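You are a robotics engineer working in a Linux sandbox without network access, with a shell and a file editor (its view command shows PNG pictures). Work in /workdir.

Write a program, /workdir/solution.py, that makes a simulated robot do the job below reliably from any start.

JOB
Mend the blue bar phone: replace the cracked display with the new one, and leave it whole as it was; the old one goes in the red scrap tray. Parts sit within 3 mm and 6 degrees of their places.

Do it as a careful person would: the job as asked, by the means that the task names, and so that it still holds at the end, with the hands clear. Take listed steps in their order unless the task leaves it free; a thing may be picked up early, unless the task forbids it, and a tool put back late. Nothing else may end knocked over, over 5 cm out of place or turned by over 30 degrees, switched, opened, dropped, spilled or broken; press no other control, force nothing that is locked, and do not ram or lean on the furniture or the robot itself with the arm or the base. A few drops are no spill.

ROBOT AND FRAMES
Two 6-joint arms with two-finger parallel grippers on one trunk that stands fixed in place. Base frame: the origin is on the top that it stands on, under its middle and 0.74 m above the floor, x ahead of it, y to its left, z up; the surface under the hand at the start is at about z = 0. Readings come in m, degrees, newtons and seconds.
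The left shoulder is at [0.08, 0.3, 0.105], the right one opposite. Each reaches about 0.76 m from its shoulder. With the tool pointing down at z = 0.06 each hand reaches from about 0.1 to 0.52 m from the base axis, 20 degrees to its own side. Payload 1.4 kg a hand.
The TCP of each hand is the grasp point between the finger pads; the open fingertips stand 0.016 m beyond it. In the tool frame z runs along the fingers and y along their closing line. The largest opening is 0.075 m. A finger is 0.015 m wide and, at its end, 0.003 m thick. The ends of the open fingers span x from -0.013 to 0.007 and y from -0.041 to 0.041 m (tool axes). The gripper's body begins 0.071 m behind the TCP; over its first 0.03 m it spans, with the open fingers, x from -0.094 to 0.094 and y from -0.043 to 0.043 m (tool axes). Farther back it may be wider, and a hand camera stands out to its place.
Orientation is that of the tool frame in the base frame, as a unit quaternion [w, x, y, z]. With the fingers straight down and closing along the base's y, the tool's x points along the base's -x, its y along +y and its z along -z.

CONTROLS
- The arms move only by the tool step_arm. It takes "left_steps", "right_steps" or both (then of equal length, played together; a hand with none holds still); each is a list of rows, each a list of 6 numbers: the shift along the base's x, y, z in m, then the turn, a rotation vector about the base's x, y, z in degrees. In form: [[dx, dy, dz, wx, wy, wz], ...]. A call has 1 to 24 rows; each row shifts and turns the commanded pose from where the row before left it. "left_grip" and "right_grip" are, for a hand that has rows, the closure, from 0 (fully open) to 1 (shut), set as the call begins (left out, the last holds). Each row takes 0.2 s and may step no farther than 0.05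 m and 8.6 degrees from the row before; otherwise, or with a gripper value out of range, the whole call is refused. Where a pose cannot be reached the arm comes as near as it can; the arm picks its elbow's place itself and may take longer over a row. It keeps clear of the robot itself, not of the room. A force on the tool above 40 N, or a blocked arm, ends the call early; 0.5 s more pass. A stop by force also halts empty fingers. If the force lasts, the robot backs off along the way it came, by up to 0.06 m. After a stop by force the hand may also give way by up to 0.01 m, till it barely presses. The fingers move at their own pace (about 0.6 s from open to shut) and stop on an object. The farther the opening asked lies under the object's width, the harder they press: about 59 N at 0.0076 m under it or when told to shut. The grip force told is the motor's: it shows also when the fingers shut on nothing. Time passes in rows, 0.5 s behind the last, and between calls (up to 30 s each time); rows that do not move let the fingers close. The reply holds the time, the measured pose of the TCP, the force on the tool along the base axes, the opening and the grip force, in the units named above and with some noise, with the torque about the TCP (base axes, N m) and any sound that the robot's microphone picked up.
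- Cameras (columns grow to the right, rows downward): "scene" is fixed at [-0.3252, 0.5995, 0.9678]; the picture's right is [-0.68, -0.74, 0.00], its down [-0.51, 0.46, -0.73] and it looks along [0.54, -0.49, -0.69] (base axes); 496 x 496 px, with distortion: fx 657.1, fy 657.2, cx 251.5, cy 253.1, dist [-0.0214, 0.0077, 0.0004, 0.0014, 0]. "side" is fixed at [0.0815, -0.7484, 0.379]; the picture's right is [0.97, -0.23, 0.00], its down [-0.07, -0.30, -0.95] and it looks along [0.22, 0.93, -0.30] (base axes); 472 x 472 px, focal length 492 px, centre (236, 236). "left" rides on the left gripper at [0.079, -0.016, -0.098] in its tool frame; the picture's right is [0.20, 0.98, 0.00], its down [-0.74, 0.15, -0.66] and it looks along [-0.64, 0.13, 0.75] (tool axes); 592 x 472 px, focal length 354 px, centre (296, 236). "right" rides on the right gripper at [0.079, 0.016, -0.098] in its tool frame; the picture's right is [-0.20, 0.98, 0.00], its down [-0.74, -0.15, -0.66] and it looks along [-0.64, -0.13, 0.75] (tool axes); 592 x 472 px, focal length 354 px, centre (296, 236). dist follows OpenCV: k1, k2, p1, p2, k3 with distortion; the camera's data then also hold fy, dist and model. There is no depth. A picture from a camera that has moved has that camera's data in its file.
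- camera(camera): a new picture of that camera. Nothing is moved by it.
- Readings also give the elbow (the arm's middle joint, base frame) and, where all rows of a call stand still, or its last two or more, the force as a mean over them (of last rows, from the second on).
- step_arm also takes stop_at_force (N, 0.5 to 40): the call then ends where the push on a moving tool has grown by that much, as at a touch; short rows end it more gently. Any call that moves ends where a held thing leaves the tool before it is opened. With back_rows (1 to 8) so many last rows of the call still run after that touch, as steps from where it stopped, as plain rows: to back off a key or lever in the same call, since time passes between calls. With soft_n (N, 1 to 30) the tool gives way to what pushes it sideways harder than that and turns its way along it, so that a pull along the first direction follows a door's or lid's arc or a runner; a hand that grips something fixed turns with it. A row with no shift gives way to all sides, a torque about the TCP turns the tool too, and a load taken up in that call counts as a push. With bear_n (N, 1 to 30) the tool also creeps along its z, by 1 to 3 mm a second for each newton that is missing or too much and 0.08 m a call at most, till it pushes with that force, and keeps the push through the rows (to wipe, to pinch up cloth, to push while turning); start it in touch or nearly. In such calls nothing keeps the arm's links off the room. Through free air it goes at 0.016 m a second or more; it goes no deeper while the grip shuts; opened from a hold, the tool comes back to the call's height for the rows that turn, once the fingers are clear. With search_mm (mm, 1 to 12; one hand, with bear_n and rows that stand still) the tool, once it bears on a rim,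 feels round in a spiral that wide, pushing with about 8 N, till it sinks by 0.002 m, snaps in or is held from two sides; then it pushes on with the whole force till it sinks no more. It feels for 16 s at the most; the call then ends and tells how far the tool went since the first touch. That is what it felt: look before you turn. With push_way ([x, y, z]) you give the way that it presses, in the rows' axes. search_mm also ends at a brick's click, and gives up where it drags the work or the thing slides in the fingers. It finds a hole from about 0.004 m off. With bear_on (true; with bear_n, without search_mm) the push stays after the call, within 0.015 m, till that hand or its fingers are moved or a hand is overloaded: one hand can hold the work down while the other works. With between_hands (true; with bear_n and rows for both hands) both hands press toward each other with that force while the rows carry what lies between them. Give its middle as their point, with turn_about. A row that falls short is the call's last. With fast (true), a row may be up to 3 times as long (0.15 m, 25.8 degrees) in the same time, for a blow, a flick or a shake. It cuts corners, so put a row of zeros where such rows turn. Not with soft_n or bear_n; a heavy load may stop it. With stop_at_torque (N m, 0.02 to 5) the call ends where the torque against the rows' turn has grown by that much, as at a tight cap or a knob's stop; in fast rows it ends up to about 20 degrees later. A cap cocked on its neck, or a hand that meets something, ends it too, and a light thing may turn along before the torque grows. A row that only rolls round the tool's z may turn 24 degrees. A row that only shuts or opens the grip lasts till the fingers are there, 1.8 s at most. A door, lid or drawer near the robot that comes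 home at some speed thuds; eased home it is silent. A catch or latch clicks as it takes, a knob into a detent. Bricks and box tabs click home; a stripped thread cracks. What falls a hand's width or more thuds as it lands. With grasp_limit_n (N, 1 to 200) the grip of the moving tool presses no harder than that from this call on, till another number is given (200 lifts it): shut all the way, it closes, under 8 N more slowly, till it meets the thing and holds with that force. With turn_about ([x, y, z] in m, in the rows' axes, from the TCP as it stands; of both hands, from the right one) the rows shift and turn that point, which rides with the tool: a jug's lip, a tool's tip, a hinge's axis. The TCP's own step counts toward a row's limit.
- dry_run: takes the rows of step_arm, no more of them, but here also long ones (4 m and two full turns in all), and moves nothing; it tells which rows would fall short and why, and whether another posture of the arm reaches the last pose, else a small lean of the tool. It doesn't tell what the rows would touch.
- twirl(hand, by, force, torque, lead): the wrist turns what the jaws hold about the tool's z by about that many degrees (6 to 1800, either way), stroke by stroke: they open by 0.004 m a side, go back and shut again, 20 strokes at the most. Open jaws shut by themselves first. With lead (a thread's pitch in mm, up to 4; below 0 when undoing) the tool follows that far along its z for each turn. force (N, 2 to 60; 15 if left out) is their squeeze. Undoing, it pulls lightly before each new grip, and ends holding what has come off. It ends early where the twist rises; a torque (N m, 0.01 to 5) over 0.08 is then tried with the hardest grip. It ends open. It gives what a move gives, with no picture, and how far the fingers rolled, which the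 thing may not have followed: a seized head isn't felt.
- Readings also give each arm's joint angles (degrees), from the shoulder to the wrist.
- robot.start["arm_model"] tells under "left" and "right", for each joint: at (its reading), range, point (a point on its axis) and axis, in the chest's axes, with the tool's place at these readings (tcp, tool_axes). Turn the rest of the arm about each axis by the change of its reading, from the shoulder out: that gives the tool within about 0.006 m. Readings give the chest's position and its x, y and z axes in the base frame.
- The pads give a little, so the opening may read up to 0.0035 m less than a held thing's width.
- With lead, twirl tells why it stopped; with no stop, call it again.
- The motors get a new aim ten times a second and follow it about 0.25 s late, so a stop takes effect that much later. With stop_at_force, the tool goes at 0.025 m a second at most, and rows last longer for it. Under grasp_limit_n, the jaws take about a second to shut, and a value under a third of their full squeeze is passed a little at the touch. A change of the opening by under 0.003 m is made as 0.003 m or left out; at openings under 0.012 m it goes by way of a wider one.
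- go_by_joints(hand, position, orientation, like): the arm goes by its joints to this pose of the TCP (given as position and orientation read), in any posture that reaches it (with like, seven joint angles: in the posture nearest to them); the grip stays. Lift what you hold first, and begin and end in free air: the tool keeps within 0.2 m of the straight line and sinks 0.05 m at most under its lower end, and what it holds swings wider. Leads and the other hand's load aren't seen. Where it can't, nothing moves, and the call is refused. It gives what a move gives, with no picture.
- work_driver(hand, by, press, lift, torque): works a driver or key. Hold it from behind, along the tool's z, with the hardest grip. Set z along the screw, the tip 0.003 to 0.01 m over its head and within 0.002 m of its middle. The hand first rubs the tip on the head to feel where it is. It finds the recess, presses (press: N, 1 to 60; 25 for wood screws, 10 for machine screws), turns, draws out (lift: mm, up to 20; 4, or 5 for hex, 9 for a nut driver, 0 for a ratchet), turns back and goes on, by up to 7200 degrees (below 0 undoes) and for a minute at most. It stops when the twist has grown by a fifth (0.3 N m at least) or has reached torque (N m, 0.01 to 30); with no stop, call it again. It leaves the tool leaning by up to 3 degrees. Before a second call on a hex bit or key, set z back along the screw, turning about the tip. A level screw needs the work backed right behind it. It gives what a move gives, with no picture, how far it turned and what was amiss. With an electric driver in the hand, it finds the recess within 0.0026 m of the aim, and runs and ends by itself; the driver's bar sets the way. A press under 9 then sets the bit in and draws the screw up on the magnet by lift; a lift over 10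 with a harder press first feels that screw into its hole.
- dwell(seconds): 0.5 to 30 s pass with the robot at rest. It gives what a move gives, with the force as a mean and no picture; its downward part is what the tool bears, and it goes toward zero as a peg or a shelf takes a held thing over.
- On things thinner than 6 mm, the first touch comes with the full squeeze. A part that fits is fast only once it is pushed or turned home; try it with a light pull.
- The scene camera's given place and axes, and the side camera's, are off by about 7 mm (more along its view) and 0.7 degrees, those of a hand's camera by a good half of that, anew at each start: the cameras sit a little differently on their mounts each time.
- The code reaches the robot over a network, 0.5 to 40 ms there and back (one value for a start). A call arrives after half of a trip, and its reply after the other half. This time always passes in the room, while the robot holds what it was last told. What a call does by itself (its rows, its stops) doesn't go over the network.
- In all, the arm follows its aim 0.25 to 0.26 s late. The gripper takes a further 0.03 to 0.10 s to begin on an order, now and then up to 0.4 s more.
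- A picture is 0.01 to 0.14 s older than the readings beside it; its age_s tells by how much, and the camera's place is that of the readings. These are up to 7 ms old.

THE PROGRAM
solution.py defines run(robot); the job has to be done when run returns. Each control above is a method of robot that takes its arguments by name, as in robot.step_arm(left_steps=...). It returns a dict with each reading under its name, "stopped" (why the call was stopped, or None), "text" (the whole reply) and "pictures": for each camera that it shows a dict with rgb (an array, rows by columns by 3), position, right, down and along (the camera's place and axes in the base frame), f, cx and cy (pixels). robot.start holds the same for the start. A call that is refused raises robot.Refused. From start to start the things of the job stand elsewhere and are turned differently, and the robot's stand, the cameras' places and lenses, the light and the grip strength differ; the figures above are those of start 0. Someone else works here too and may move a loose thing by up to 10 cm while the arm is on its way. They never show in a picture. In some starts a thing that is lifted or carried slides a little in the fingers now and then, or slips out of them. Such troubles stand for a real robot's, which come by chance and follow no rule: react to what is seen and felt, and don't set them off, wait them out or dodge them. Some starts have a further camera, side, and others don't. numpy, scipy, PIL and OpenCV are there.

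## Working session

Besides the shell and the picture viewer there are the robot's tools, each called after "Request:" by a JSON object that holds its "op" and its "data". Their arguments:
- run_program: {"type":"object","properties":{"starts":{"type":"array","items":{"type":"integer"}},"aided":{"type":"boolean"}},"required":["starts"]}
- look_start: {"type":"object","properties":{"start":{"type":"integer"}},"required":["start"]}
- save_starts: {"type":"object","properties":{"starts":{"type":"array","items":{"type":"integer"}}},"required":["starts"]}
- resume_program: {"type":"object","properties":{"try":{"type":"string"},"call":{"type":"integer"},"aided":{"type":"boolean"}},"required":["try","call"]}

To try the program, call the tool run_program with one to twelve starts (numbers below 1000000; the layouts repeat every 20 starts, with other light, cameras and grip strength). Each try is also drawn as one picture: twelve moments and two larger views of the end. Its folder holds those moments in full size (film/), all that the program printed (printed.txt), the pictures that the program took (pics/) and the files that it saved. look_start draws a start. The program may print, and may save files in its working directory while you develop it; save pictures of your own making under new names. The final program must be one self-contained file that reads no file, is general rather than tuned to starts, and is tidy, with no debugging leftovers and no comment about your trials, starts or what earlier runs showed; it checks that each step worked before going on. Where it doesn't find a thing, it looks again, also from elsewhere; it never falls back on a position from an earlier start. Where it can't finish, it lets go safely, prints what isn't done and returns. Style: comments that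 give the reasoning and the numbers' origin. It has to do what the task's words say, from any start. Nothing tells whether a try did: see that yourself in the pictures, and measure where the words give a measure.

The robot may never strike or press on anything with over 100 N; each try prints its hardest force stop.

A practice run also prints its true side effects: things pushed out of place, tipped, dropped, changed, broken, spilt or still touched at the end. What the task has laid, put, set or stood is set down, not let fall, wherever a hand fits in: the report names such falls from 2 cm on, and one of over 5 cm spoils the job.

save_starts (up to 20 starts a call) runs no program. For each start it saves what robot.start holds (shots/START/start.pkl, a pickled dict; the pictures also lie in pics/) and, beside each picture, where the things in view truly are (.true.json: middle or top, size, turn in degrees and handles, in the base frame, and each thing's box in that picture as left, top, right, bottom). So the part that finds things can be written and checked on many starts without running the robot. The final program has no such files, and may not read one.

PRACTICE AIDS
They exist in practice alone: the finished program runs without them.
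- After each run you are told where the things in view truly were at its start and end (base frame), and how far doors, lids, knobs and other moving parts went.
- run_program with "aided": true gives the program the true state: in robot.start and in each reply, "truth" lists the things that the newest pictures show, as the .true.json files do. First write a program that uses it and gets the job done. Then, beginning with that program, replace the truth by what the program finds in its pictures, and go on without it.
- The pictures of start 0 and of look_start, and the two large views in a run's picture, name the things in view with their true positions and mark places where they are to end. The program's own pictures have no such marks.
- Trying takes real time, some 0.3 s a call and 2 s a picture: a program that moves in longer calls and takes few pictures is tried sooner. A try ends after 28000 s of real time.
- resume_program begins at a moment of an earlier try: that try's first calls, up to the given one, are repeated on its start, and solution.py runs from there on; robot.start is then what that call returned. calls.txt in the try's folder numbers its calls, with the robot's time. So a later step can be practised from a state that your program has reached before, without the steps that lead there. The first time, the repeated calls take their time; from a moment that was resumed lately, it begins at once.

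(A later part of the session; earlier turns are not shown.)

```bash
cd /workdir/dev; cat build.sh; wc -l src/*; cat src/a_geom.py src/b_models.py
```

```text
#!/bin/sh
cd /workdir/dev/src
cat a_geom.py b_models.py c_vision.py d_arm.py e_bench.py f_job.py > /workdir/solution.py
[ "$1" = debug ] && cat z_debug.py >> /workdir/solution.py
python3 -m py_compile /workdir/solution.py && wc -l /workdir/solution.py
  112 src/a_geom.py
  110 src/b_models.py
  141 src/c_vision.py
  192 src/d_arm.py
  383 src/e_bench.py
  332 src/f_job.py
  111 src/z_debug.py
 1381 total
"""Replace the cracked display of the blue bar phone.

The phone is a stack: rear housing (fast in its holder), display, steel frame (which carries the keys and the
earpiece) and front cover. So cover and frame are laid on the table, the cracked display goes into the scrap
tray, the new one into its seat, and frame and cover are pressed back on until they snap.

The arms are soft and their readings are off by millimetres and degrees, while the parts fit to half a millimetre.
So every grasp and every fit is steered by the hand's own camera: edge models of the things are fitted to its
pictures, which tells where they are relative to the fingers and to each other.

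Lengths are in mm, angles in degrees, forces in N. A pose is a 4 x 4 matrix, in the base frame unless said otherwise.
"""
import itertools
from collections import namedtuple

import cv2
import numpy as np
from numpy.linalg import inv, norm
from scipy import fft
from scipy.spatial.transform import Rotation


class Mishap(Exception):
    """A step went wrong, but may be tried again."""


class Failure(Exception):
    """The job cannot be finished."""


# ---------------------------------------------------------------- geometry

def pose(x=0., y=0., z=0., yaw=0., pitch=0.):
    T = np.eye(4)
    T[:3, :3] = Rotation.from_euler('yz', [pitch, yaw], degrees=True).as_matrix()
    T[:3, 3] = x, y, z
    return T


def plus(T, step):
    """T shifted by step[:3] and turned about its own origin by the rotation vector step[3:]."""
    X = T.copy()
    X[:3, 3] += step[:3]
    X[:3, :3] = cv2.Rodrigues(np.radians(step[3:]))[0] @ T[:3, :3]
    return X


def minus(A, B):
    """The step that takes B to A."""
    return np.r_[A[:3, 3] - B[:3, 3], Rotation.from_matrix(A[:3, :3] @ B[:3, :3].T).as_rotvec(degrees=True)]


def twist(step):
    return plus(np.eye(4), step)


def offset(A, B):
    """The step that takes B to A, along the axes of B."""
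    return minus(inv(B) @ A, np.eye(4))


def at_height(T, z):
    return pose(z=z - T[2, 3]) @ T


def apply(T, points):
    return np.asarray(points, float) @ T[:3, :3].T + T[:3, 3]


def unit(v):
    return v / (norm(v, axis=-1, keepdims=True) + 1e-12)


def wrap(angle):
    return (angle + 180) % 360 - 180


def bearing(v):
    return np.degrees(np.arctan2(v[1], v[0]))


def apart(A, B):
    """Distance of two poses as seen from above."""
    return norm(A[:2, 3] - B[:2, 3])


def grid(middle, cells, cell):
    """A level square of points round middle."""
    steps = (np.arange(cells) - cells // 2) * cell
    return middle + np.dstack([*np.meshgrid(steps, steps, indexing='ij'), np.zeros((cells, cells))])


def outside(box, points):
    """Signed distance from a rounded box (middle x, middle y, length, width, corner radius), seen from above."""
    x, y, length, width, radius = box
    d = abs(points[..., :2] - [x, y]) - [length / 2 - radius, width / 2 - radius]
    return norm(np.maximum(d, 0), axis=-1) + np.minimum(d.max(-1), 0) - radius


def outline(box, spacing=1.6):
    """Points round a rounded box, and the outward normal at each."""
    x, y, length, width, radius = box
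    a, b = length / 2 - radius, width / 2 - radius
    middles = lambda n: (np.arange(n) + .5) / max(n, 1)
    long, short = (2 * middles(round(2 * half / spacing)) - 1 for half in (a, b))
    arc = middles(max(1, round(np.pi / 2 * radius / spacing))) * np.pi / 2
    half = ([(a, b * t, 1, 0) for t in short] + [(a, b, np.cos(t), np.sin(t)) for t in arc]
            + [(a * t, b, 0, 1) for t in long] + [(-a, b, -np.sin(t), np.cos(t)) for t in arc])
    both = np.r_[half, np.negative(half)]
    return both[:, :2] + radius * both[:, 2:] + [x, y], both[:, 2:]


# ---------------------------------------------------------------- what the things look like

# How the inside of an outline differs from what lies round it, as weights on red, green and blue. Shiny things
# and edges against an unknown ground may differ either way.
ANY, LIGHT, DARK = (0, 0, 0), (.33, .34, .33), (-.33, -.34, -.33)
RED, BLUE, GREEN, TINTED = (1, 0, -1), (-1, 0, 1), (-.5, 1, -.5), (-.5, 0, -.5)
# The foot of a wall shows only on the side that faces the camera; a top edge in one colour only on the far side.
ALL, NEAR, FAR = 0, 1, -1


class Model:
    """Edges (box, height, contrast, side) to look for, and solids (box, bottom, top, holes...) that hide things.

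    Where edges alone could mislead, there are also patches (points, test of their colours) and a tint (test of each
    pixel) to search by. The origin lies under the middle of the thing, x points to the phone's display end.
    """

    def __init__(self, top, edges, solids, patches=(), tint=None):
        rows = []
        for box, z, contrast, side in edges:
            rows += [(*p, z, *n, 0, *contrast, side) for p, n in zip(*outline(box))]
        self.points, self.normals, self.contrast, side = np.split(np.array(rows, float), [3, 6, 9], axis=1)
        self.tangents, self.side = np.cross([0, 0, 1], self.normals), side[:, 0]
        self.top, self.solids, self.box, self.patches, self.tint = top, solids, solids[0][0], patches, tint
        self.face = np.c_[self.points, self.tangents][abs(self.points[:, 2] - top) < 2.5]   # alike from every side

    def hides(self, points, eye):
        """Which points lie behind this thing, or within a millimetre of its silhouette, as seen from eye."""
        hidden = np.zeros(len(points), bool)
        for box, bottom, top, *holes in self.solids:
            rise = np.linspace(bottom, top, 4)[:, None] - points[:, 2]
            crossings = points + (eye - points) * (rise / (eye[2] - points[:, 2]))[..., None]
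            margin, above = np.clip(rise - 1, -.2, 1), rise > .3
            through = [((outside(hole, crossings) < -margin) | ~above).all(0) for hole in holes]
            hidden |= ((outside(box, crossings) < margin) & above).any(0) & ~np.any(through, axis=0)
        return hidden


def disc(x, y, diameter):
    return x, y, diameter, diameter, diameter / 2


def patch(box, z, spacing):
    """Rows of points that fill a box."""
    points = grid(np.array([*box[:2], z]), int(max(box[2:4]) / spacing) | 1, spacing).reshape(-1, 3)
    return points[outside(box, points) < 0]


def is_red(rgb):
    """The tray's red is 1.5 to 2.4 times its green and blue; on the grey and blue bench that ratio is 1 at most."""
    return rgb[..., 0] > 1.25 * rgb[..., 1:].max(-1)


def is_yellow(rgb):
    return rgb[..., :2].min(-1) > 1.3 * rgb[..., 2]


def roughness(rgb):
    """The share of abrupt changes along rows of points: over 0.38 on cracked glass, under 0.14 on whole glass."""
    return np.mean(abs(np.diff(np.log(rgb[:, 1].clip(0) + 10), 2)) > .12)


# All sizes were measured by triangulation, from hand-camera pictures of the parts taken from many sides.
PLATE, HOUSING = (0, 0, 149, 99.65, 5.9), (0, 0, 126, 55.7, 10.1)
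RAILS = [(0, y, 59.9, 11.1, 2.7) for y in (-34.8, 34.8)]
RIM_OUT, RIM_IN = (24, 0, 47.4, 43.75, 1), (24, 0, 44.9, 41, .5)      # the low white rim round the display's seat
HOLDER = Model(
    8.5,
    [(PLATE, 7.6, ANY, ALL), (HOUSING, 8.8, DARK, NEAR), ((0, 0, 122.8, 52.6, 8.6), 16.3, GREEN, ALL),
     (RIM_OUT, 17.6, LIGHT, FAR), (RIM_IN, 17.6, DARK, NEAR)]
    + [(disc(x, y, 5.9), 9.2, LIGHT, ALL) for x in (-66.2, 66.2) for y in (-42.2, 42.2)]
    + [(rail, z, RED, side) for rail in RAILS for z, side in ((13.2, FAR), (8.6, NEAR))]
    + [(disc(-50.2 + 10.41 * i, y, 6.1), 16.2, LIGHT, ALL) for i in range(5) for y in (-13.6, 0, 13.6)],
    [(PLATE, 0, 7.6), (HOUSING, 8, 16.2)] + [(rail, 8, 13.2) for rail in RAILS])

PANEL = (0, 0, 43.9, 39.6, .5)
GLASS, STRIP = (2.3, 0, 35.9, 36.1, .5), (-19.35, 0, 3.5, 27.1, .5)   # the orange strip marks the keypad end
WHOLE, CRACKED = (Model(5.3, [(PANEL, 5.3, LIGHT, ALL), (GLASS, 5.3, TINTED, ALL), (STRIP, 5.3, RED, ALL)],
                        [(PANEL, 0, 5.3)], [(patch((2.3, 0, 30, 30, 0), 5.3, 2), test)])
                  for test in (lambda rgb: roughness(rgb) < .3, lambda rgb: roughness(rgb) > .17))

STEEL, WINDOW = (0, 0, 118.6, 51.35, 6.3), (25.6, 0, 35.5, 35.7, 1)
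FRAME = Model(6.35, [(STEEL, 6.35, ANY, ALL), (STEEL, 0, ANY, NEAR), (WINDOW, 6.35, ANY, NEAR)],
              [(STEEL, 0, 6.35, WINDOW)])

MAT = (0, 0, 37.7, 41.8, 2)
KEYPAD = Model(6.4, [((-12.48 + 9.03 * i, y, 7.68, 11.71, 2.55), 6.4, LIGHT, FAR)
                     for i in range(4) for y in (-13.08, 0, 13.08)] + [(MAT, .5, ANY, NEAR)],
               [(MAT, 0, 4.4), ((1, 0, 35, 38, 2), 4.4, 6.4)])
BAND = (0, 0, 14.7, 41.8, 2)
CALL_KEYS = Model(6.4, [((-1, y, 10.6, 10.7, 2.55), 6.4, LIGHT, FAR) for y in (-13.57, 13.57)]
                  + [((-1, 0, 11.7, 13.65, 2.55), 6.4, LIGHT, FAR), (disc(-.6, -13.6, 4.46), 6.4, RED, ALL),
                     (disc(-.6, 13.6, 4.46), 6.4, GREEN, ALL), (BAND, 4.5, ANY, FAR), (BAND, .5, ANY, NEAR)],
                  [(BAND, 0, 4.4), ((-1, 0, 12, 38, 2), 4.4, 6.4)])
BLOCK = (0, 0, 8.1, 19.5, 2)
EARPIECE = Model(4.5, [(BLOCK, 4.5, ANY, FAR), (BLOCK, .5, DARK, NEAR), ((0, 0, 5.2, 15.8, 2.5), 4.5, RED, ALL)],
                 [(BLOCK, 0, 4.5)], [(patch((0, 0, 3, 13, 0), 4.5, 1), lambda rgb: is_yellow(rgb).mean() > .5)], is_yellow)

SHELL, KEY_WINDOW, LENS = (0, 0, 126, 56.1, 10.7), (-26.9, 0, 53.7, 39.3, 3), (25.96, 0, 37.9, 38, 3.3)
COVER = Model(12.4, [(SHELL, 12.4, ANY, FAR), (SHELL, 0, BLUE, NEAR), ((25.96, 0, 44.5, 44.6, 5.5), 12.7, RED, ALL),
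               (LENS, 12.7, DARK, ALL), (KEY_WINDOW, 12.4, RED, NEAR)], [(SHELL, 0, 12.4, KEY_WINDOW, LENS)])

BIN, BIN_IN = (0, 0, 100, 75, 6), (0, 0, 95, 70, 3.5)
TRAY = Model(20, [(BIN, 20, RED, FAR), (BIN_IN, 20, DARK, FAR), (BIN, 0, RED, NEAR)], [(BIN, 0, 20, BIN_IN)],
             [(patch((0, 0, 85, 60, 0), 4, 5), lambda rgb: is_red(rgb).mean() > .6),
              # The other job's pressure plate is as red, but larger.
              (np.insert(outline((0, 0, 116, 91, 14), 4)[0], 2, 0, axis=1), lambda rgb: is_red(rgb).mean() < .2)],
             is_red)
```

```bash
cd /workdir/dev; cat src/c_vision.py src/d_arm.py
```

```text
# ---------------------------------------------------------------- pictures

FEW = 20                    # fewer edge points than this could match anything


def camera_pose(data):
    T = pose(*np.multiply(data['position'], 1000))
    T[:3, :3] = Rotation.from_matrix(np.transpose([data['right'], data['down'], data['along']])).as_matrix()
    return T


class Picture:
    """A picture with the pose of its camera. Edge sets are arrays of rows (point, tangent, contrast)."""

    def __init__(self, data, camera, arm=None):
        self.camera, self.arm = camera, arm
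        self.doubt = np.repeat([5, 2.5] if arm else [7, .7], 3)     # how far off the camera's pose may be
        self.rgb = cv2.GaussianBlur(data['rgb'].astype(np.float32), (0, 0), .7)
        self.focal = np.array([data['f'], data.get('fy', data['f'])])
        self.centre = np.array([data['cx'], data['cy']])
        self.mask = np.zeros(self.rgb.shape[:2], np.uint8)

    def project(self, points):
        P = apply(inv(self.camera), points)
        return P[..., :2] / np.maximum(P[..., 2:], 1) * self.focal + self.centre

    def sample(self, pixels):
        return cv2.remap(self.rgb, pixels.astype(np.float32), None, cv2.INTER_CUBIC, borderMode=cv2.BORDER_REPLICATE)

    def shows(self, pixels):
        inside = ((pixels > 3) & (pixels < np.subtract(self.mask.shape[::-1], 4))).all(-1)
        index = np.where(inside[..., None], pixels, 0).round().astype(int)
        return inside & (self.mask[index[..., 1], index[..., 0]] == 0)

    def visible(self, rows, T, screens):
        """Those rows whose points, given in the frame of T, are in the picture and behind no screen (model, pose)."""
        rows = rows[self.shows(self.project(apply(T, rows[:, :3])))]
        for model, X in screens:
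            rows = rows[~model.hides(apply(inv(X) @ T, rows[:, :3]), apply(inv(X), self.camera[:3, 3]))]
        return rows

    def bears_out(self, model, T, screens):
        """Whether the patches of a model at T look as they should, as far as they are in view."""
        patches = [(self.visible(points, T, [*screens, (model, T)]), test) for points, test in model.patches]
        return all(len(points) < FEW or test(self.sample(self.project(apply(T, points))[None])[0])
                   for points, test in patches)

    def in_view(self, parts, T, screens):
        """The edges of parts (model, pose on T) that this picture should show, in the frame of T."""
        eye, edges = self.camera[:3, 3], []
        for model, local in parts:
            facing = (unit(apply(inv(T @ local), eye) - model.points) * model.normals).sum(1)
            keep = np.select([model.side == NEAR, model.side == FAR], [facing > .15, facing < -.02], True)
            edges.append(np.c_[apply(local, model.points), model.tangents @ local[:3, :3].T, model.contrast][keep])
        return self.visible(np.concatenate(edges), T, screens + [(model, T @ local) for model, local in parts])

    def trace(self, edges, T, reach):
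        """Look across each edge, reach pixels to both sides, for the best step of the expected contrast.

        Returns where it lies, the direction across it, and a weight that is 0 where there is none.
        """
        pixels = self.project(apply(T, edges[:, :3]))
        along = unit(self.project(apply(T, edges[:, :3] + .1 * edges[:, 3:6])) - pixels)
        across = np.c_[-along[:, 1], along[:, 0]]
        s = np.arange(-reach - 1.5, reach + 1.6, .5)
        lines = pixels[:, None] + s[:, None] * across[:, None]
        profile = sum(self.sample(lines + k * along[:, None]) for k in (-1, 0, 1)) / 3
        step, mean, s = profile[:, :-4] - profile[:, 4:], (profile[:, :-4] + profile[:, 4:]) / 2, s[3:-3]
        # Steps count relative to the brightness (kept off zero), so that light and colour cast do not matter.
        level, contrast = mean.mean(2) + 25, edges[:, None, 6:]
        size = np.where(contrast.any(2), (step / (mean + 15) * contrast).sum(2) * level, norm(step, axis=2) / 3 ** .5)
        before, here, after, strength = size[:, :-2], size[:, 1:-1], size[:, 2:], (size / level)[:, 1:-1]
        peak = (here >= before) & (here > after) & (strength > .035)        # above the grain
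        merit = peak * np.sqrt(np.clip(strength, 0, .3)) * np.exp(-(s / reach) ** 2)
        best = np.arange(len(edges)), merit.argmax(1)
        a, b, c = before[best], here[best], after[best]
        shift = s[best[1]] + .5 * np.clip((a - c) / (2 * (a - 2 * b + c) - 1e-9), -.5, .5)
        return pixels + shift[:, None] * across, across, peak[best] * np.clip(strength[best] / .15, 0, 1)

    def fit(self, edges, prior, spread, start=None, reaches=(7, 5, 4, 3, 2.5, 2, 2), least=0):
        """Move a pose until its edges lie on those of the picture; spread is the covariance of the prior pose.

        Returns the pose and the share of the edges (or of least, if they are fewer) that were found within a pixel.
        """
        T, firmness = prior if start is None else start, inv(spread)
        if len(edges) < FEW:
            return T, 0.
        for reach in reaches:
            found, across, weight = self.trace(edges, T, reach)
            for _ in range(3):
                C = inv(self.camera) @ T
                P = apply(C, edges[:, :3])
                miss = ((self.project(apply(T, edges[:, :3])) - found) * across).sum(1)
                slope = across * self.focal / P[:, 2:]
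                slope = np.c_[slope, -(slope * P[:, :2]).sum(1) / P[:, 2]] @ C[:3, :3]
                J = np.c_[slope, np.radians(np.cross(edges[:, :3], slope))]
                # Wrong matches fade out, ever more strictly as the reach shrinks.
                w = weight / (1 + (miss / (.22 * reach)) ** 2) ** 2 / (.3 * reach) ** 2
                T = T @ twist(-np.linalg.solve(J.T * w @ J + firmness, J.T * w @ miss + firmness @ offset(T, prior)))
        return T, np.sum((weight > 0) & (abs(miss) < 1)) / max(len(edges), least)

    def from_above(self, middle, cells, cell):
        """The level plane through middle, seen from above: the points, where they lie in the picture, and the
        change of the logarithmic colours from cell to cell along x and y."""
        points = grid(middle, cells, cell)
        pixels = self.project(points)
        colours = cv2.GaussianBlur(np.log(np.maximum(self.sample(pixels), 0) + 20), (0, 0), .6)
        return points, pixels, np.gradient(colours, axis=(0, 1))

    def likely_poses(self, edges, tint, T, radius, span):
        """The poses, shifted level from T by up to radius and turned by up to span degrees, at which the edges best
        match the picture: their directions are correlated with those in the view from above, at each turn."""
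        if len(edges) < FEW:
            return []
        cell, half = 1.5, norm(edges[:, :2], axis=1).max()
        middle = np.r_[T[:2, 3], np.median(apply(T, edges[:, :3])[:, 2])]
        cells = fft.next_fast_len(int(2 * (radius + half) / cell))
        points, pixels, (dx, dy) = self.from_above(middle, cells, cell)
        # Doubling the angle makes both senses of an edge alike; dividing by the strength makes faint ones count.
        tensor = np.dstack([(dx * dy).mean(2) * 2, (dx * dx - dy * dy).mean(2), (dx * dx + dy * dy).mean(2)])
        tensor = cv2.GaussianBlur(tensor, (0, 0), 1)
        field = -(tensor[..., 1] + 1j * tensor[..., 0]) / (tensor[..., 2] + .03 ** 2) * self.shows(pixels)
        if tint:
            field *= cv2.dilate(tint(self.sample(pixels)).astype(np.uint8), np.ones((5, 5)))
        spectrum, eye = fft.fft2(field.astype(np.complex64)), self.camera[:3, 3]
        best, turns = np.zeros((cells, cells), np.float32), np.zeros((cells, cells))
        for yaw in np.linspace(-span, span, 1 + 2 * round(np.radians(span) * half / 4)):    # 4 mm at the corners
            X, template = plus(T, [0, 0, 0, 0, 0, yaw]), np.zeros((cells, cells), np.complex64)
            rays = apply(X, edges[:, :3]) - eye
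            places = eye + rays * (middle[2] - eye[2]) / rays[:, 2:] - middle       # where they appear on the plane
            index = (places[:, :2] / cell).round().astype(int) % cells
            np.add.at(template, tuple(index.T), (edges[:, 3:6] @ X[:3, :3].T @ [1, 1j, 0]) ** 2)
            match = fft.ifft2(spectrum * fft.fft2(template).conj()).real / len(edges)
            turns[match > best] = yaw
            best = np.maximum(best, match)
        peaks = best == cv2.dilate(best, np.ones((15, 15) if radius > 60 else (3, 3)))
        best *= peaks & (norm(points - middle, axis=2) < radius)
        order = np.unravel_index(np.argsort(-best, axis=None)[:4], best.shape)
        return [plus(T, [*points[i, j] - middle, 0, 0, turns[i, j]]) for i, j in zip(*order) if best[i, j] > .1]


# ---------------------------------------------------------------- the arms

DOWN = pose(pitch=180)      # fingers down, closing along y, the camera behind them and looking ahead
TIP = 16                    # the fingertips stand this far beyond the TCP
WIDE = 75                   # the largest opening
# The outline of a finger as its camera sees it: tool frame, y counted outward from the gripping face.
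FINGER = np.array([[5, 7.63, -10.56], [5.6, 2.47, 15.98], [4.58, 0, 16.09], [-5.55, 0, 15.93], [-23.92, 0, -4.1]])
FINGER_ROOT = np.array([[-50, 0, -45], [-20, 30, -70], [12, 60, -50], [12, 42, -42]])
BODY = np.array([(x, y, -71) for x in np.linspace(-94, 94, 11) for y in (-43, 0, 43)]
                + [(115, y, -98) for y in (-35, 0, 35)])        # the gripper's underside, and its camera
BODY_ROW = 420              # from this row of a hand's picture on, the gripper's body is in the way


class Arm:
    """One arm with its hand and camera. `pose` is where the tool truly is, as far as the pictures have shown."""

    def __init__(self, robot, side):
        self.robot, self.side, self.sign = robot, side, 1 if side == 'left' else -1
        self.take(robot.start)
        self.command = self.read.copy()
        self.error = np.zeros(6)                            # the true pose less the reading
        self.mount, self.calibrated = inv(self.read) @ camera_pose(robot.start['pictures'][side]), False
        self.load, self.sounds = 0, ''                      # the width of what is held; what has been heard
        model, chest = robot.start['arm_model'][side], np.multiply(robot.start['chest position'], 1000)
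        real = np.any(model['axis'], axis=1)                # the list of seven has one joint that is not there
        self.axes, self.pivots = unit(np.array(model['axis'])[real]), np.array(model['point'])[real] * 1000 + chest
        self.angles, self.ranges = np.array(model['at'])[real], np.array(model['range'])[real]
        self.tool = pose(*(np.multiply(model['tcp'], 1000) + chest))
        self.tool[:3, :3] = np.transpose(model['tool_axes'])
        self.foot = pose(*self.pivots[0][:2])

    @property
    def pose(self):
        return plus(self.read, self.error)

    @property
    def lag(self):
        """How far the tool has stayed above its command."""
        return self.read[2, 3] - self.command[2, 3]

    @property
    def emptied(self):
        """Whether the fingers have lost what they held."""
        return self.width < self.load - 3

    def take(self, reply):
        self.read = pose(*np.multiply(reply[self.side + '_position'], 1000))
        self.read[:3, :3] = Rotation.from_quat(np.roll(reply[self.side + '_orientation'], -1)).as_matrix()
        self.force = np.array(reply[self.side + '_contact_force'])
        self.width, self.squeeze = reply[self.side + '_grip_width'] * 1000, reply[self.side + '_grip_force']

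    def heading(self, T):
        """The bearing of a tool pose from the arm's foot, and how far the wrist is rolled from that bearing."""
        out = bearing(T[:3, 3] - self.foot[:3, 3])
        return out, wrap(bearing(T[:3, 1]) - 90 - out)

    def slack(self, T):
        """Degrees that the joints have left to their limits at this tool pose; below 0 if it is out of reach."""
        T = plus(T, -self.error)
        out, roll = self.heading(T)
        q = np.array([-self.sign * out, 20, 90, 70, 90, self.sign * roll])      # elbow up; the arms are mirror images
        for _ in range(12):
            X, axes, pivots = np.eye(4), [], []
            for axis, pivot, angle in zip(self.axes, self.pivots, q - self.angles):
                axes.append(X[:3, :3] @ axis)
                pivots.append(apply(X, pivot))
                turn = twist(np.r_[0, 0, 0, axis * angle])
                turn[:3, 3] = pivot - apply(turn, pivot)
                X = X @ turn
            X = X @ self.tool
            miss = minus(T, X)
            if abs(miss).max() < .3:
                return min((q - self.ranges[:, 0]).min(), (self.ranges[:, 1] - q).min())
            J = np.c_[np.radians(np.cross(axes, X[:3, 3] - pivots)), axes]
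            q = q + np.clip(np.linalg.solve(J @ J.T + 1e-3 * np.eye(6), J @ miss), -25, 25)
        return -1

    def strain(self, T):
        """A cost for holding the tool so: a wrist rolled far, and an arm stretched or folded, are less sure."""
        return (self.heading(T)[1] / 90) ** 2 + ((apart(T, self.foot) - 280) / 150) ** 2

    def drawn_in(self, T, distance):
        return pose(*unit(self.foot[:2, 3] - T[:2, 3]) * distance) @ T

    def eased(self, T):
        """This pose, or if it is out of reach the nearest one toward the foot that is not."""
        return next((X for X in (self.drawn_in(T, d) for d in range(0, 120, 10)) if self.slack(X) > 1), T)

    def play(self, poses, **options):
        """Lead the command through these poses, 0.2 s each. False if the arm could not reach one of them."""
        reached = True
        while len(poses):
            rows = []
            for T in poses[:24]:
                row = minus(T, self.command).round(1)       # as the robot rounds it, so the command stays known
                self.command = plus(self.command, row)
                rows.append((row / [1000, 1000, 1000, 1, 1, 1]).tolist())
            reply, poses = self.robot.step_arm(**{self.side + '_steps': rows}, **options), poses[24:]
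            self.take(reply)
            self.sounds += ' '.join(line for line in reply['text'].splitlines() if line.startswith('heard'))
            if reply['stopped'] or 'short by' in reply['text']:
                self.command, reached, poses = self.read.copy(), False, []      # the robot goes on from where it is
            if reply['stopped'] or self.emptied:
                raise Mishap(f"the {self.side} arm: {reply['stopped'] or 'the fingers are empty'}")
        return reached

    def line(self, A, B, pace):
        """Poses from A to B, at most pace mm and 8 degrees apart, over which the wrist rolls evenly."""
        (out, roll), (end_out, end_roll) = self.heading(A), self.heading(B)
        rest = minus(plus(B, [0, 0, 0, 0, 0, out + roll - end_out - end_roll]), A)
        turning = abs(end_roll - roll) + norm(rest[3:]) + .42 * norm(rest[:2])      # degrees a mm, close to the foot
        count = int(max(norm(rest[:3]) / pace, turning / 8)) + 1
        poses = [(t, plus(A, rest * t)) for t in np.arange(1, count + 1) / count]
        return [plus(T, [0, 0, 0, 0, 0, self.heading(T)[0] - out + t * (end_roll - roll)]) for t, T in poses]

    def move(self, *stops, pace=25):
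        """Go through these tool poses. False if one of them is out of reach."""
        poses = [self.command]
        for T in stops:
            poses += self.line(poses[-1], plus(T, -self.error), pace)
        return self.play(poses[1:] + poses[-1:])

    def lift(self, rise, pace):
        """Move the command up or down, wherever the arm itself has got to."""
        return self.move(pose(z=rise) @ plus(self.command, self.error), pace=pace)

    def nudge(self, T, sink=None):
        """Add to the command what the tool still lacks to be at T; with sink, go down by that whatever T's height."""
        miss = np.clip(minus(T, self.pose), -3, 3)
        if sink:
            miss[2] = -sink
        if not self.play([plus(self.command, miss)]):
            raise Mishap(f'the {self.side} arm is at the end of its reach')

    def settle(self, T, tolerance):
        """Friction leaves the tool up to 2.5 mm from its command; nudges take up that slack without overshooting.
        Three times that much means that the tool is blocked."""
        for _ in range(8):
            if abs(minus(T, self.pose)).max() > tolerance and norm(minus(self.command, self.read)[:3]) < 7.5:
                self.nudge(T)

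    def relax(self):
        """Bring the command to where the tool is, so that it neither presses nor creeps on."""
        self.move(self.pose, pace=8)

    def touch_down(self, T, step):
        """Go straight down toward T in steps, until the tool stays behind by more than friction explains."""
        stalls = 0
        while stalls < 2 and self.lag < 12:
            if self.pose[2, 3] < T[2, 3] - 15:
                raise Mishap('nothing was touched')
            height = self.read[2, 3]
            self.nudge(T, step)
            stalls = stalls + 1 if self.lag > 3 and height - self.read[2, 3] < step / 3 else 0

    def grip(self, opening, force=200):
        self.load = 0
        self.play([self.command] * 5, grasp_limit_n=force, **{self.side + '_grip': 1 - min(opening / WIDE, 1)})

    def fingers(self, shape, opening=None):
        return [(shape + [0, (opening or self.width) / 2, 0]) * [1, side, 1] for side in (1, -1)]

    def photo(self):
        """A new picture of the hand's camera, with the gripper masked out."""
        picture = Picture(self.robot.camera(camera=self.side)['pictures'][self.side], self.pose @ self.mount, self)
        for finger in self.fingers(np.r_[FINGER, FINGER_ROOT]):
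            cv2.fillPoly(picture.mask, [picture.project(apply(self.pose, finger)).round().astype(np.int32)], 1)
        picture.mask[BODY_ROW:] = 1
        picture.mask = cv2.dilate(picture.mask, np.ones((7, 7), np.uint8))
        return picture

    def calibrate(self, pictures):
        """Find where the camera truly sits on the hand from the outline of the fingers, and correct the pictures.

        In the mean of pictures from several places the background is blurred and the fingers are not.
        """
        lens = self.robot.start['pictures'][self.side]
        mean = Picture(dict(lens, rgb=np.mean([picture.rgb for picture in pictures], 0)), self.mount)
        edges = np.array([(*point, *unit(b - a) * side, *DARK)
                          for side, finger in zip((1, -1), self.fingers(FINGER)) for a, b in zip(finger, finger[1:])
                          for point in np.linspace(a, b, int(norm(b - a) / 1.5) + 2)[1:-1]])
        spread = np.diag([4, 4, 5, .2, .2, .2]) ** 2        # a turn of the camera looks just like a shift
        shifts = itertools.product((-4, 0, 4), (-4, 0, 4), (-8, 0, 8))
        seen, score = max((mean.fit(edges, pose(), spread, pose(*self.mount[:3, :3] @ shift)) for shift in shifts),
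                          key=lambda fit: fit[1])
        if score > .7:
            correction = inv(self.mount) @ inv(seen) @ self.mount
            self.mount, self.calibrated = self.mount @ correction, True
            for picture in pictures:
                picture.camera = picture.camera @ correction
```

```bash
cd /workdir/dev; cat src/e_bench.py
```

```text
# ---------------------------------------------------------------- where the things are

# How far a thing may be from where it is thought to be: standard deviations along and about its own axes.
FIXED = np.zeros(6)
LEVEL = np.array([12, 12, 0, 0, 0, 10])     # it lies flat
ASKEW = np.array([10, 10, 8, 8, 8, 10])     # it may lie on something
HELD = np.array([2, 2, 2, 3, 3, 3])
SURE, LIKELY = .95, .65                     # shares of a thing's edges that have to be found

# Hand poses (x, y, z, yaw, pitch; mirrored for the right hand) from which the cameras cover all that the arms reach.
# They keep close to the robot, because nothing is known yet of what stands farther out.
TOURS = [[(190, 400, 145, 100, 0), (210, 380, 205, 45, -20), (240, 220, 175, 30, -10), (240, 120, 175, -10, -10),
          (240, 160, 205, -75, -20), (210, 130, 145, -135, 0), (210, 300, 145, -75, -10)],
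         [(210, 380, 175, 60, -10), (240, 380, 205, 30, -20), (240, 300, 175, 60, -20), (180, 160, 145, 0, 0),
          (240, 220, 205, -45, -20), (240, 100, 205, -75, -20), (240, 300, 145, -75, -10)]]
PARKED = (190, 400, 145, 35, 0)
LANE = 215                  # at this x the gripper, which spans 103 mm all round, is clear of trunk and leaflets
ELBOW_ROOM = 195            # nearer to its own foot, a low hand meets the arm with its camera (by dry_run)
CRUISE = 90                 # an empty hand travels with its fingertips well above all that lies on the table
ROBOT = [(disc(0, 0, 104), 0, 88), (disc(0, 0, 44), 88, 999)] + [(disc(60, y, 90), 0, 150) for y in (-300, 300)]
MAP = np.array([250, 50, 0]), 300, 3        # middle, cells and cell size of the map of the table

Sighting = namedtuple('Sighting', 'score seen true freedom picture')


class Thing:
    """Something on the bench. It rides on its base: the table, another thing, or the arm that holds it."""

    def __init__(self, name, model, turns=(0,)):
        self.name, self.model, self.turns = name, model, turns      # turns at which it could be mistaken
        self.base, self.local, self.freedom, self.lost = None, pose(), LEVEL, True

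    @property
    def pose(self):
        return self.base.pose @ self.local if self.base else self.local

    @property
    def stack(self):
        """This thing, the one that it rides on, and so on."""
        return [self] + getattr(self.base, 'stack', [])

    def put(self, base, T, freedom):
        self.base, self.local, self.freedom, self.lost = base, inv(base.pose) @ T, freedom, False


class Part(Thing):
    """A part of the phone.

    home, seat: what it belongs on, and its pose there; hover: from this height over the seat it may meet something;
    fit: how far aside and above the seat its corners may seem to be when it is in; snaps: whether it is pressed home;
    pinch: the point between the fingertips when it is held; force: of that grip.
    """

    def __init__(self, name, model, turns, home, seat, hover, fit, snaps, pinch, force):
        super().__init__(name, model, turns)
        self.home, self.seat, self.hover, self.fit, self.snaps = home, seat, hover, np.array(fit), snaps
        self.pinch, self.force = np.array(pinch, float), force

    @property
    def target(self):
        return self.home.pose @ self.seat

    @property
    def misfit(self):
        """How far aside, and how far above or below, its corners are from their places in the seat."""
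        corners = np.array([(x, y, 0) for x in (-.5, .5) for y in (-.5, .5)]) * [*self.model.box[2:4], 0]
        miss = abs(apply(inv(self.target) @ self.pose, corners) - corners)
        return np.array([miss[:, :2].max(), miss[:, 2].max()])

    def footprint(self, margin):
        """Points that fill its underside and a margin round it."""
        x, y, length, width, radius = self.model.box
        return patch((x, y, length + 2 * margin, width + 2 * margin, radius + margin), 0, 3)

    def width(self, grasp):
        """Its width between the fingers, with the tool at the pose grasp in its own frame."""
        return self.model.box[2 + int(abs(grasp[1, 1]) > .7)]


class Bench:
    """The arms and the things, and how the things are found."""

    def __init__(self, robot):
        self.robot, self.arms = robot, [Arm(robot, 'right'), Arm(robot, 'left')]
        self.out = set(self.arms)                           # the arms that are not parked
        self.table, self.phone, self.tray = Thing('table', None), Thing('phone', HOLDER, (0, 180)), Thing('tray', TRAY)
        self.table.lost = False
        # The fingertips have to stay above the rims of the seats, and above the housing under frame and cover.
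        self.old, self.new = (Part(name, model, (0, 90, 180, 270), self.phone, pose(24, 0, 16.3), 2, (.9, 1.8), False,
                                   (0, 0, 3), 22)
                              for name, model in (('cracked display', CRACKED), ('new display', WHOLE)))
        self.frame = Part('frame', FRAME, (0, 180), self.phone, pose(z=16.3), 6, (2, 3.5), True, (-10, 0, 2.3), 45)
        self.cover = Part('cover', COVER, (0, 180), self.phone, pose(z=16.1), 7, (2, 3.5), True, (0, 0, 4.5), 45)
        self.pieces = [Part(name, model, (0,), self.frame, pose(x, 0, 6.5), 1.5, (.55, 2.5), False, (0, 0, 2), 15)
                       for name, model, x in (('keypad', KEYPAD, -36), ('call key strip', CALL_KEYS, -6),
                                              ('earpiece', EARPIECE, 52.1))]
        self.parts = [self.old, self.new, self.frame, self.cover, *self.pieces]
        self.things = [self.phone, self.tray, *self.parts]
        for part in self.parts:
            if part is not self.new:
                part.put(part.home, part.target, FIXED)
        # Until a picture shows it bare, the table counts as cluttered.
        self.clutter, self.evidence = np.full((2, MAP[1], MAP[1]), 1e-3)

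    @property
    def held(self):
        return next((part for part in self.parts if part.base in self.arms), None)

    def others(self, thing):
        """The models and poses of the things whose places are known, but for this one and what rides on it."""
        return [(other.model, other.pose) for other in self.things
                if thing not in other.stack and not any(below.lost for below in other.stack)]

    def gap(self, points, thing=None):
        """How near these points come, sideways, to the robot and to the things but this one."""
        gaps = []
        for solids, T in [(ROBOT, pose())] + [(model.solids, T) for model, T in self.others(thing)]:
            local = apply(inv(T), points)
            for box, _, top, *holes in solids:
                gap = np.max([outside(box, local)] + [-outside(hole, local) for hole in holes], axis=0)
                gaps.append(gap[local[:, 2] < top].min(initial=99))
        return min(gaps)

    def headroom(self, points, thing):
        """How high these points are above the table and the things but this one."""
        heights = [points[:, 2].min()]
        for model, T in self.others(thing):
            local = apply(inv(T), points)
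            heights += [local[outside(box, local) < 0, 2].min(initial=999) - top for box, _, top, *_ in model.solids]
        return min(heights)

    # ------------------------------------------------------------ seeing

    def edges(self, picture, thing, T, doubtful=True):
        """The edges that the picture should show of a thing at T and of the parts on it, with or without those that
        may have been shaken out of their seats."""
        parts = [(other.model, inv(thing.pose) @ other.pose) for other in self.things if thing in other.stack
                 and (doubtful or other is thing or other.freedom is FIXED)]
        return picture.in_view(parts, T, self.others(thing))

    def sighting(self, picture, thing, guess, freedom, start=None):
        """Fit a thing to a picture from a guess at its pose.

        Where it is seen differs from the guess partly because the thing is elsewhere, and partly because the camera
        is. The difference is shared out between them by their covariances, as in a Kalman filter.
        """
        R, lever = guess[:3, :3].T, guess[:3, 3] - picture.camera[:3, 3]
        J = np.block([[R, R @ np.radians(np.cross(np.eye(3), lever)).T], [0 * R, R]])
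        own = np.diag(freedom ** 2)
        spread = own + (freedom is not HELD) * (J * picture.doubt ** 2) @ J.T
        start = guess if start is None else start
        least = min(len(thing.model.points) / 3.5, 150)     # a glimpse of one side proves nothing
        seen, score = picture.fit(self.edges(picture, thing, start), guess, spread, start, least=least)
        if score > .4:                                      # other edges may be in view from where the fit has got to
            seen, score = picture.fit(self.edges(picture, thing, seen, False), guess, spread, seen, (4, 3, 2, 2), least)
            score *= picture.bears_out(thing.model, seen, self.others(thing))
        step = offset(seen, guess)
        pull = np.linalg.solve(spread, step)
        return Sighting(score - max(0, step @ pull - 6) / 200, seen, guess @ twist(own @ pull), freedom, picture)

    def anywhere(self, picture, thing, middle, radius):
        """Sightings of what looks like a thing, turned any way, within radius of middle. The phone is told by its
        cover. What has fallen is sought at the heights of tray, holder and phone as well."""
        model, rise = (COVER, self.cover.seat[2, 3]) if thing is self.phone else (thing.model, 0)
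        for z, freedom in [(0, LEVEL)] + [(z, ASKEW) for z in (5, 13, 21) if thing.freedom is ASKEW]:
            start = pose(*middle[:2], z + rise, bearing(thing.pose[:3, 0]))
            for T in picture.likely_poses(model.face, model.tint, start, radius, 180 if thing.turns[1:] else 90):
                yield max((self.sighting(picture, thing, at_height(T, z) @ pose(yaw=turn), freedom)
                           for turn in thing.turns), key=lambda sighting: sighting.score)

    def nearby(self, picture, thing, radius):
        """Sightings of a thing: where it should be, then as far off as the hand may err or a held part slide."""
        T, freedom = thing.pose, thing.freedom
        yield self.sighting(picture, thing, T, freedom)
        edges, heights = self.edges(picture, thing, T), (0, -3, 3) if freedom is HELD else (0, -5, 5)
        for guesses in zip(*(picture.likely_poses(edges, thing.model.tint, pose(z=z) @ T, 40, 12) for z in heights)):
            for guess in guesses:
                yield self.sighting(picture, thing, guess, freedom)
        if radius:
            yield from self.anywhere(picture, thing, T[:3, 3], radius)

    def see(self, picture, thing, radius=0):
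        """Find a thing in a picture just taken, and correct its pose and the hand's. True if it is there.

        With a radius it may also have been moved by that much.
        """
        def best_of(sightings, best=None):
            merit = lambda sighting: sighting.score - .05 * (sighting.freedom is ASKEW)
            while not (best and best.score > SURE) and (sighting := next(sightings, None)):
                best = max(best or sighting, sighting, key=merit)
            return best

        first = best_of(self.nearby(picture, thing, radius))
        # A fit can catch on an edge beside the right one; small kicks along and about each axis free it.
        kicks = np.kron([[1], [-1]], np.diag([2, 2, 3, 4, 4, 3]))
        best = best_of((self.sighting(picture, thing, first.true, first.freedom, first.seen @ twist(kick))
                        for kick in kicks), first)
        if best.score < LIKELY:
            return False
        if thing.freedom is not FIXED:
            level = at_height(best.true, thing.pose[2, 3] * (thing.freedom is LEVEL))
            thing.put(thing.base, level if best.freedom is LEVEL else best.true, best.freedom)
        correction, arm = thing.pose @ inv(best.seen), picture.arm
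        arm.error, picture.camera = minus(correction @ arm.pose, arm.read), correction @ picture.camera
        if thing is self.phone or thing is self.frame:      # these are landmarks for what lies on or beside them
            picture.doubt = picture.doubt / 10
        return True

    def note(self, picture):
        """Enter into the map where a picture shows edges on the table; a near view outweighs the far ones."""
        points, pixels, slopes = picture.from_above(*MAP)
        edges = np.clip((norm(slopes, axis=(0, 3)) - .06) / .1, 0, 1)
        weight = picture.shows(pixels) * (300 / norm(points - picture.camera[:3, 3], axis=2)) ** 4 / picture.doubt[0]
        self.clutter += weight * edges
        self.evidence += weight

    # ------------------------------------------------------------ getting about

    def travel(self, arm, goal):
        """Go to a tool pose, or with a part in the hand to a place above it, with the other arm parked."""
        for other in self.out - {arm}:
            self.park(other)
        self.out.add(arm)
        self.route(arm, goal)

    def route(self, arm, goal):
        if arm.squeeze > 8 and not self.held:               # a step broke off with the fingers shut, maybe on something
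            arm.grip(arm.width + 10)
        for _ in range(3):
            if self.held:
                stops = self.skim(arm, self.held, self.way(arm, arm.pose, goal))
            else:
                stops = self.way(arm, *(at_height(T, max(CRUISE, T[2, 3])) for T in (arm.pose, goal)))
            stops = [arm.eased(T) for T in stops] + [goal] * (not self.held)
            if arm.move(*stops) or norm(minus(arm.pose, stops[-1])) < 10:
                return
            # It has come up against a limit or against itself; toward the middle of its reach it is free again.
            arm.move(pose(z=8) @ arm.drawn_in(arm.pose, np.clip(apart(arm.pose, arm.foot) - 280, -25, 25)))
        raise Mishap(f'the {arm.side} arm fell short')

    @staticmethod
    def way(arm, start, goal):
        """Stops from start to goal. What is tall stands at the back of the table, so the hand draws back before it
        goes sideways or turns."""
        def in_lane(T, x):
            x = max(x, arm.foot[0, 3] + np.sqrt(max(0, ELBOW_ROOM ** 2 - (T[1, 3] - arm.foot[1, 3]) ** 2)))
            X = pose(x - T[0, 3]) @ T
            return plus(X, [0, 0, 0, 0, 0, arm.heading(X)[0] - arm.heading(T)[0]])      # with the wrist as it was

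        turn = abs(sum(arm.heading(start)) - sum(arm.heading(goal)))
        if apart(start, goal) < 70 and turn < 35:
            return [start, goal]
        far = abs(start[1, 3] - goal[1, 3]) > 130 or turn > 35
        x = LANE if far else max(LANE, min(start[0, 3], goal[0, 3]))
        first, last = in_lane(start, x), in_lane(goal, x)
        return [start, first, *(in_lane(T, x) for T in arm.line(first, last, 50)), goal]

    def skim(self, arm, part, stops):
        """The same way, but just high enough for the part to pass over everything, so that it comes to no harm
        should it slip. The hand errs by 3 mm where it last took its bearings, and the more the farther it goes."""
        way = stops[:1] + [T for A, B in zip(stops, stops[1:]) for T in arm.line(A, B, 25)]
        points = apply(part.local, part.footprint(10))
        heights = np.array([T[2, 3] - self.headroom(apply(T, points), part) + 6 + apart(T, way[0]) / 35 for T in way])
        along = np.cumsum([0] + [apart(A, B) for A, B in zip(way, way[1:])])
        return [at_height(T, max(heights - abs(along - s))) for T, s in zip(way, along)]       # slopes of 1 in 1

    @staticmethod
    def stance(arm, x, y, z, yaw, pitch):
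        return pose(x, arm.sign * y, z, arm.sign * yaw, pitch) @ DOWN

    def park(self, arm):
        self.route(arm, self.stance(arm, *PARKED))
        self.out.discard(arm)

    # ------------------------------------------------------------ searching

    def tour(self, views):
        """Pictures of the whole table, from both hands and from the fixed camera."""
        pictures = []
        for arm in self.arms:
            if arm in self.out:
                self.park(arm)
        for arm in self.arms:
            arm.grip(WIDE)
            arm.error, own = np.zeros(6), []
            self.out.add(arm)
            for view in views:
                arm.move(self.stance(arm, *view))
                own.append(arm.photo())
            if not arm.calibrated:
                arm.calibrate(own)
            self.park(arm)
            pictures += own
        scene = self.robot.camera(camera='scene')['pictures']['scene']
        return pictures + [Picture(scene, camera_pose(scene))]

    def overviews(self, T, steep=False):
        """Arms and tool poses from which to see a place, from different sides, the easiest first.

        A steep view is near, and has the place at the edge of the picture where the camera looks almost straight down.
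        """
        options = []
        backs = (-36,) if steep else (40, 80, 120, 160, 200)
        for arm, yaw, back in itertools.product(self.arms, range(-180, 180, 20), backs):
            view = pose(*T[:2, 3], T[2, 3] + 48 if steep else 135, yaw) @ pose(-back) @ DOWN
            beyond = apply(view, BODY)[:, 0].max() - T[0, 3]            # toward the leaflets
            if (steep or view[0, 3] < max(240, T[0, 3] - 140)) and apart(view, arm.foot) > 150:
                cost = beyond / 40 if steep else abs(back - 110) / 60
                options.append((cost + arm.strain(view) + .3 * (arm not in self.out), arm, yaw, view))
        used = []
        for _, arm, yaw, view in sorted(options, key=lambda option: option[0]):
            if all(abs(wrap(yaw - other)) > 30 for other in used) and self.gap(apply(view, BODY)) > 20 \
                    and arm.slack(view) > 3:
                used.append(yaw)
                yield arm, view

    def pictures_of(self, T, count, steep=False):
        """Go and take pictures of a place, from up to so many sides."""
        for arm, view in itertools.islice(self.overviews(T, steep), count):
            self.travel(arm, view)
            if arm.width < WIDE - 3:
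                arm.grip(WIDE)
            yield arm.photo()

    def spot(self, picture, thing, radius):
        """Like see, but with the hand's bearings taken first from the landmark near by, if there is one."""
        for landmark in (self.phone, self.frame):
            known = landmark.freedom is not ASKEW and not landmark.lost and thing not in landmark.stack
            if known and apart(thing.pose, landmark.pose) < 90 and self.see(picture, landmark):
                break
        if not self.see(picture, thing, radius):
            return False
        if thing.freedom is ASKEW and self.headroom(apply(at_height(thing.pose, 99), thing.footprint(2)), thing) > 96:
            thing.put(self.table, pose(*thing.pose[:2, 3], 0, bearing(thing.pose[:3, 0])), LEVEL)   # nothing is under it
        return True

    def inspect(self, thing, T, radius, views):
        """Look for a thing near T, from up to so many sides. True if it is found."""
        thing.local = T
        for picture in self.pictures_of(T, views):
            if self.spot(picture, thing, radius):
                self.note(picture)
                return True
        return False

    def identify(self, pictures, thing):
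        """Take the place on which the most pictures agree, and make sure by a closer look.

        The leaflet shows the parts as well, but it stands upright, so its pictures seem to lie elsewhere in each view.
        """
        found = []
        for picture in pictures:
            ahead = picture.camera[:3, 3] + 230 * unit(picture.camera[:3, 2] * [1, 1, 0])
            found += self.anywhere(picture, thing, *((ahead, 250) if picture.arm else (MAP[0], 450)))
        found = [sighting for sighting in found if sighting.score > .5]
        for _ in range(3):
            if not found:
                return
            groups = [[other for other in found if apart(one.true, other.true) < 35] for one in found]
            group = max(groups, key=lambda group: sum((sighting.score - .5) ** 2 for sighting in group))
            found = [sighting for sighting in found if not any(sighting is member for member in group)]
            best = max(group, key=lambda sighting: sighting.score)
            steps = [minus(sighting.true, best.true) for sighting in group]
            thing.put(self.table, plus(best.true, np.mean([s for s in steps if abs(s[5]) < 20], 0)), best.freedom)
            if thing is self.phone:
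                thing.freedom = FIXED                       # from now on everything is reckoned from it
            if self.inspect(thing, thing.pose, 0 if thing is self.phone else 45, 2):
                return
            thing.freedom, thing.lost = LEVEL, True

    def search(self, *things):
        """Search the whole table, and if need be again from other places."""
        pictures = []
        for views in TOURS:
            pictures += self.tour(views)
            for thing in things:
                if thing.lost:
                    self.identify(pictures, thing)
            if not any(thing.lost for thing in things):
                return pictures
        raise Failure('could not find the ' + ' or the '.join(thing.name for thing in things if thing.lost))
```

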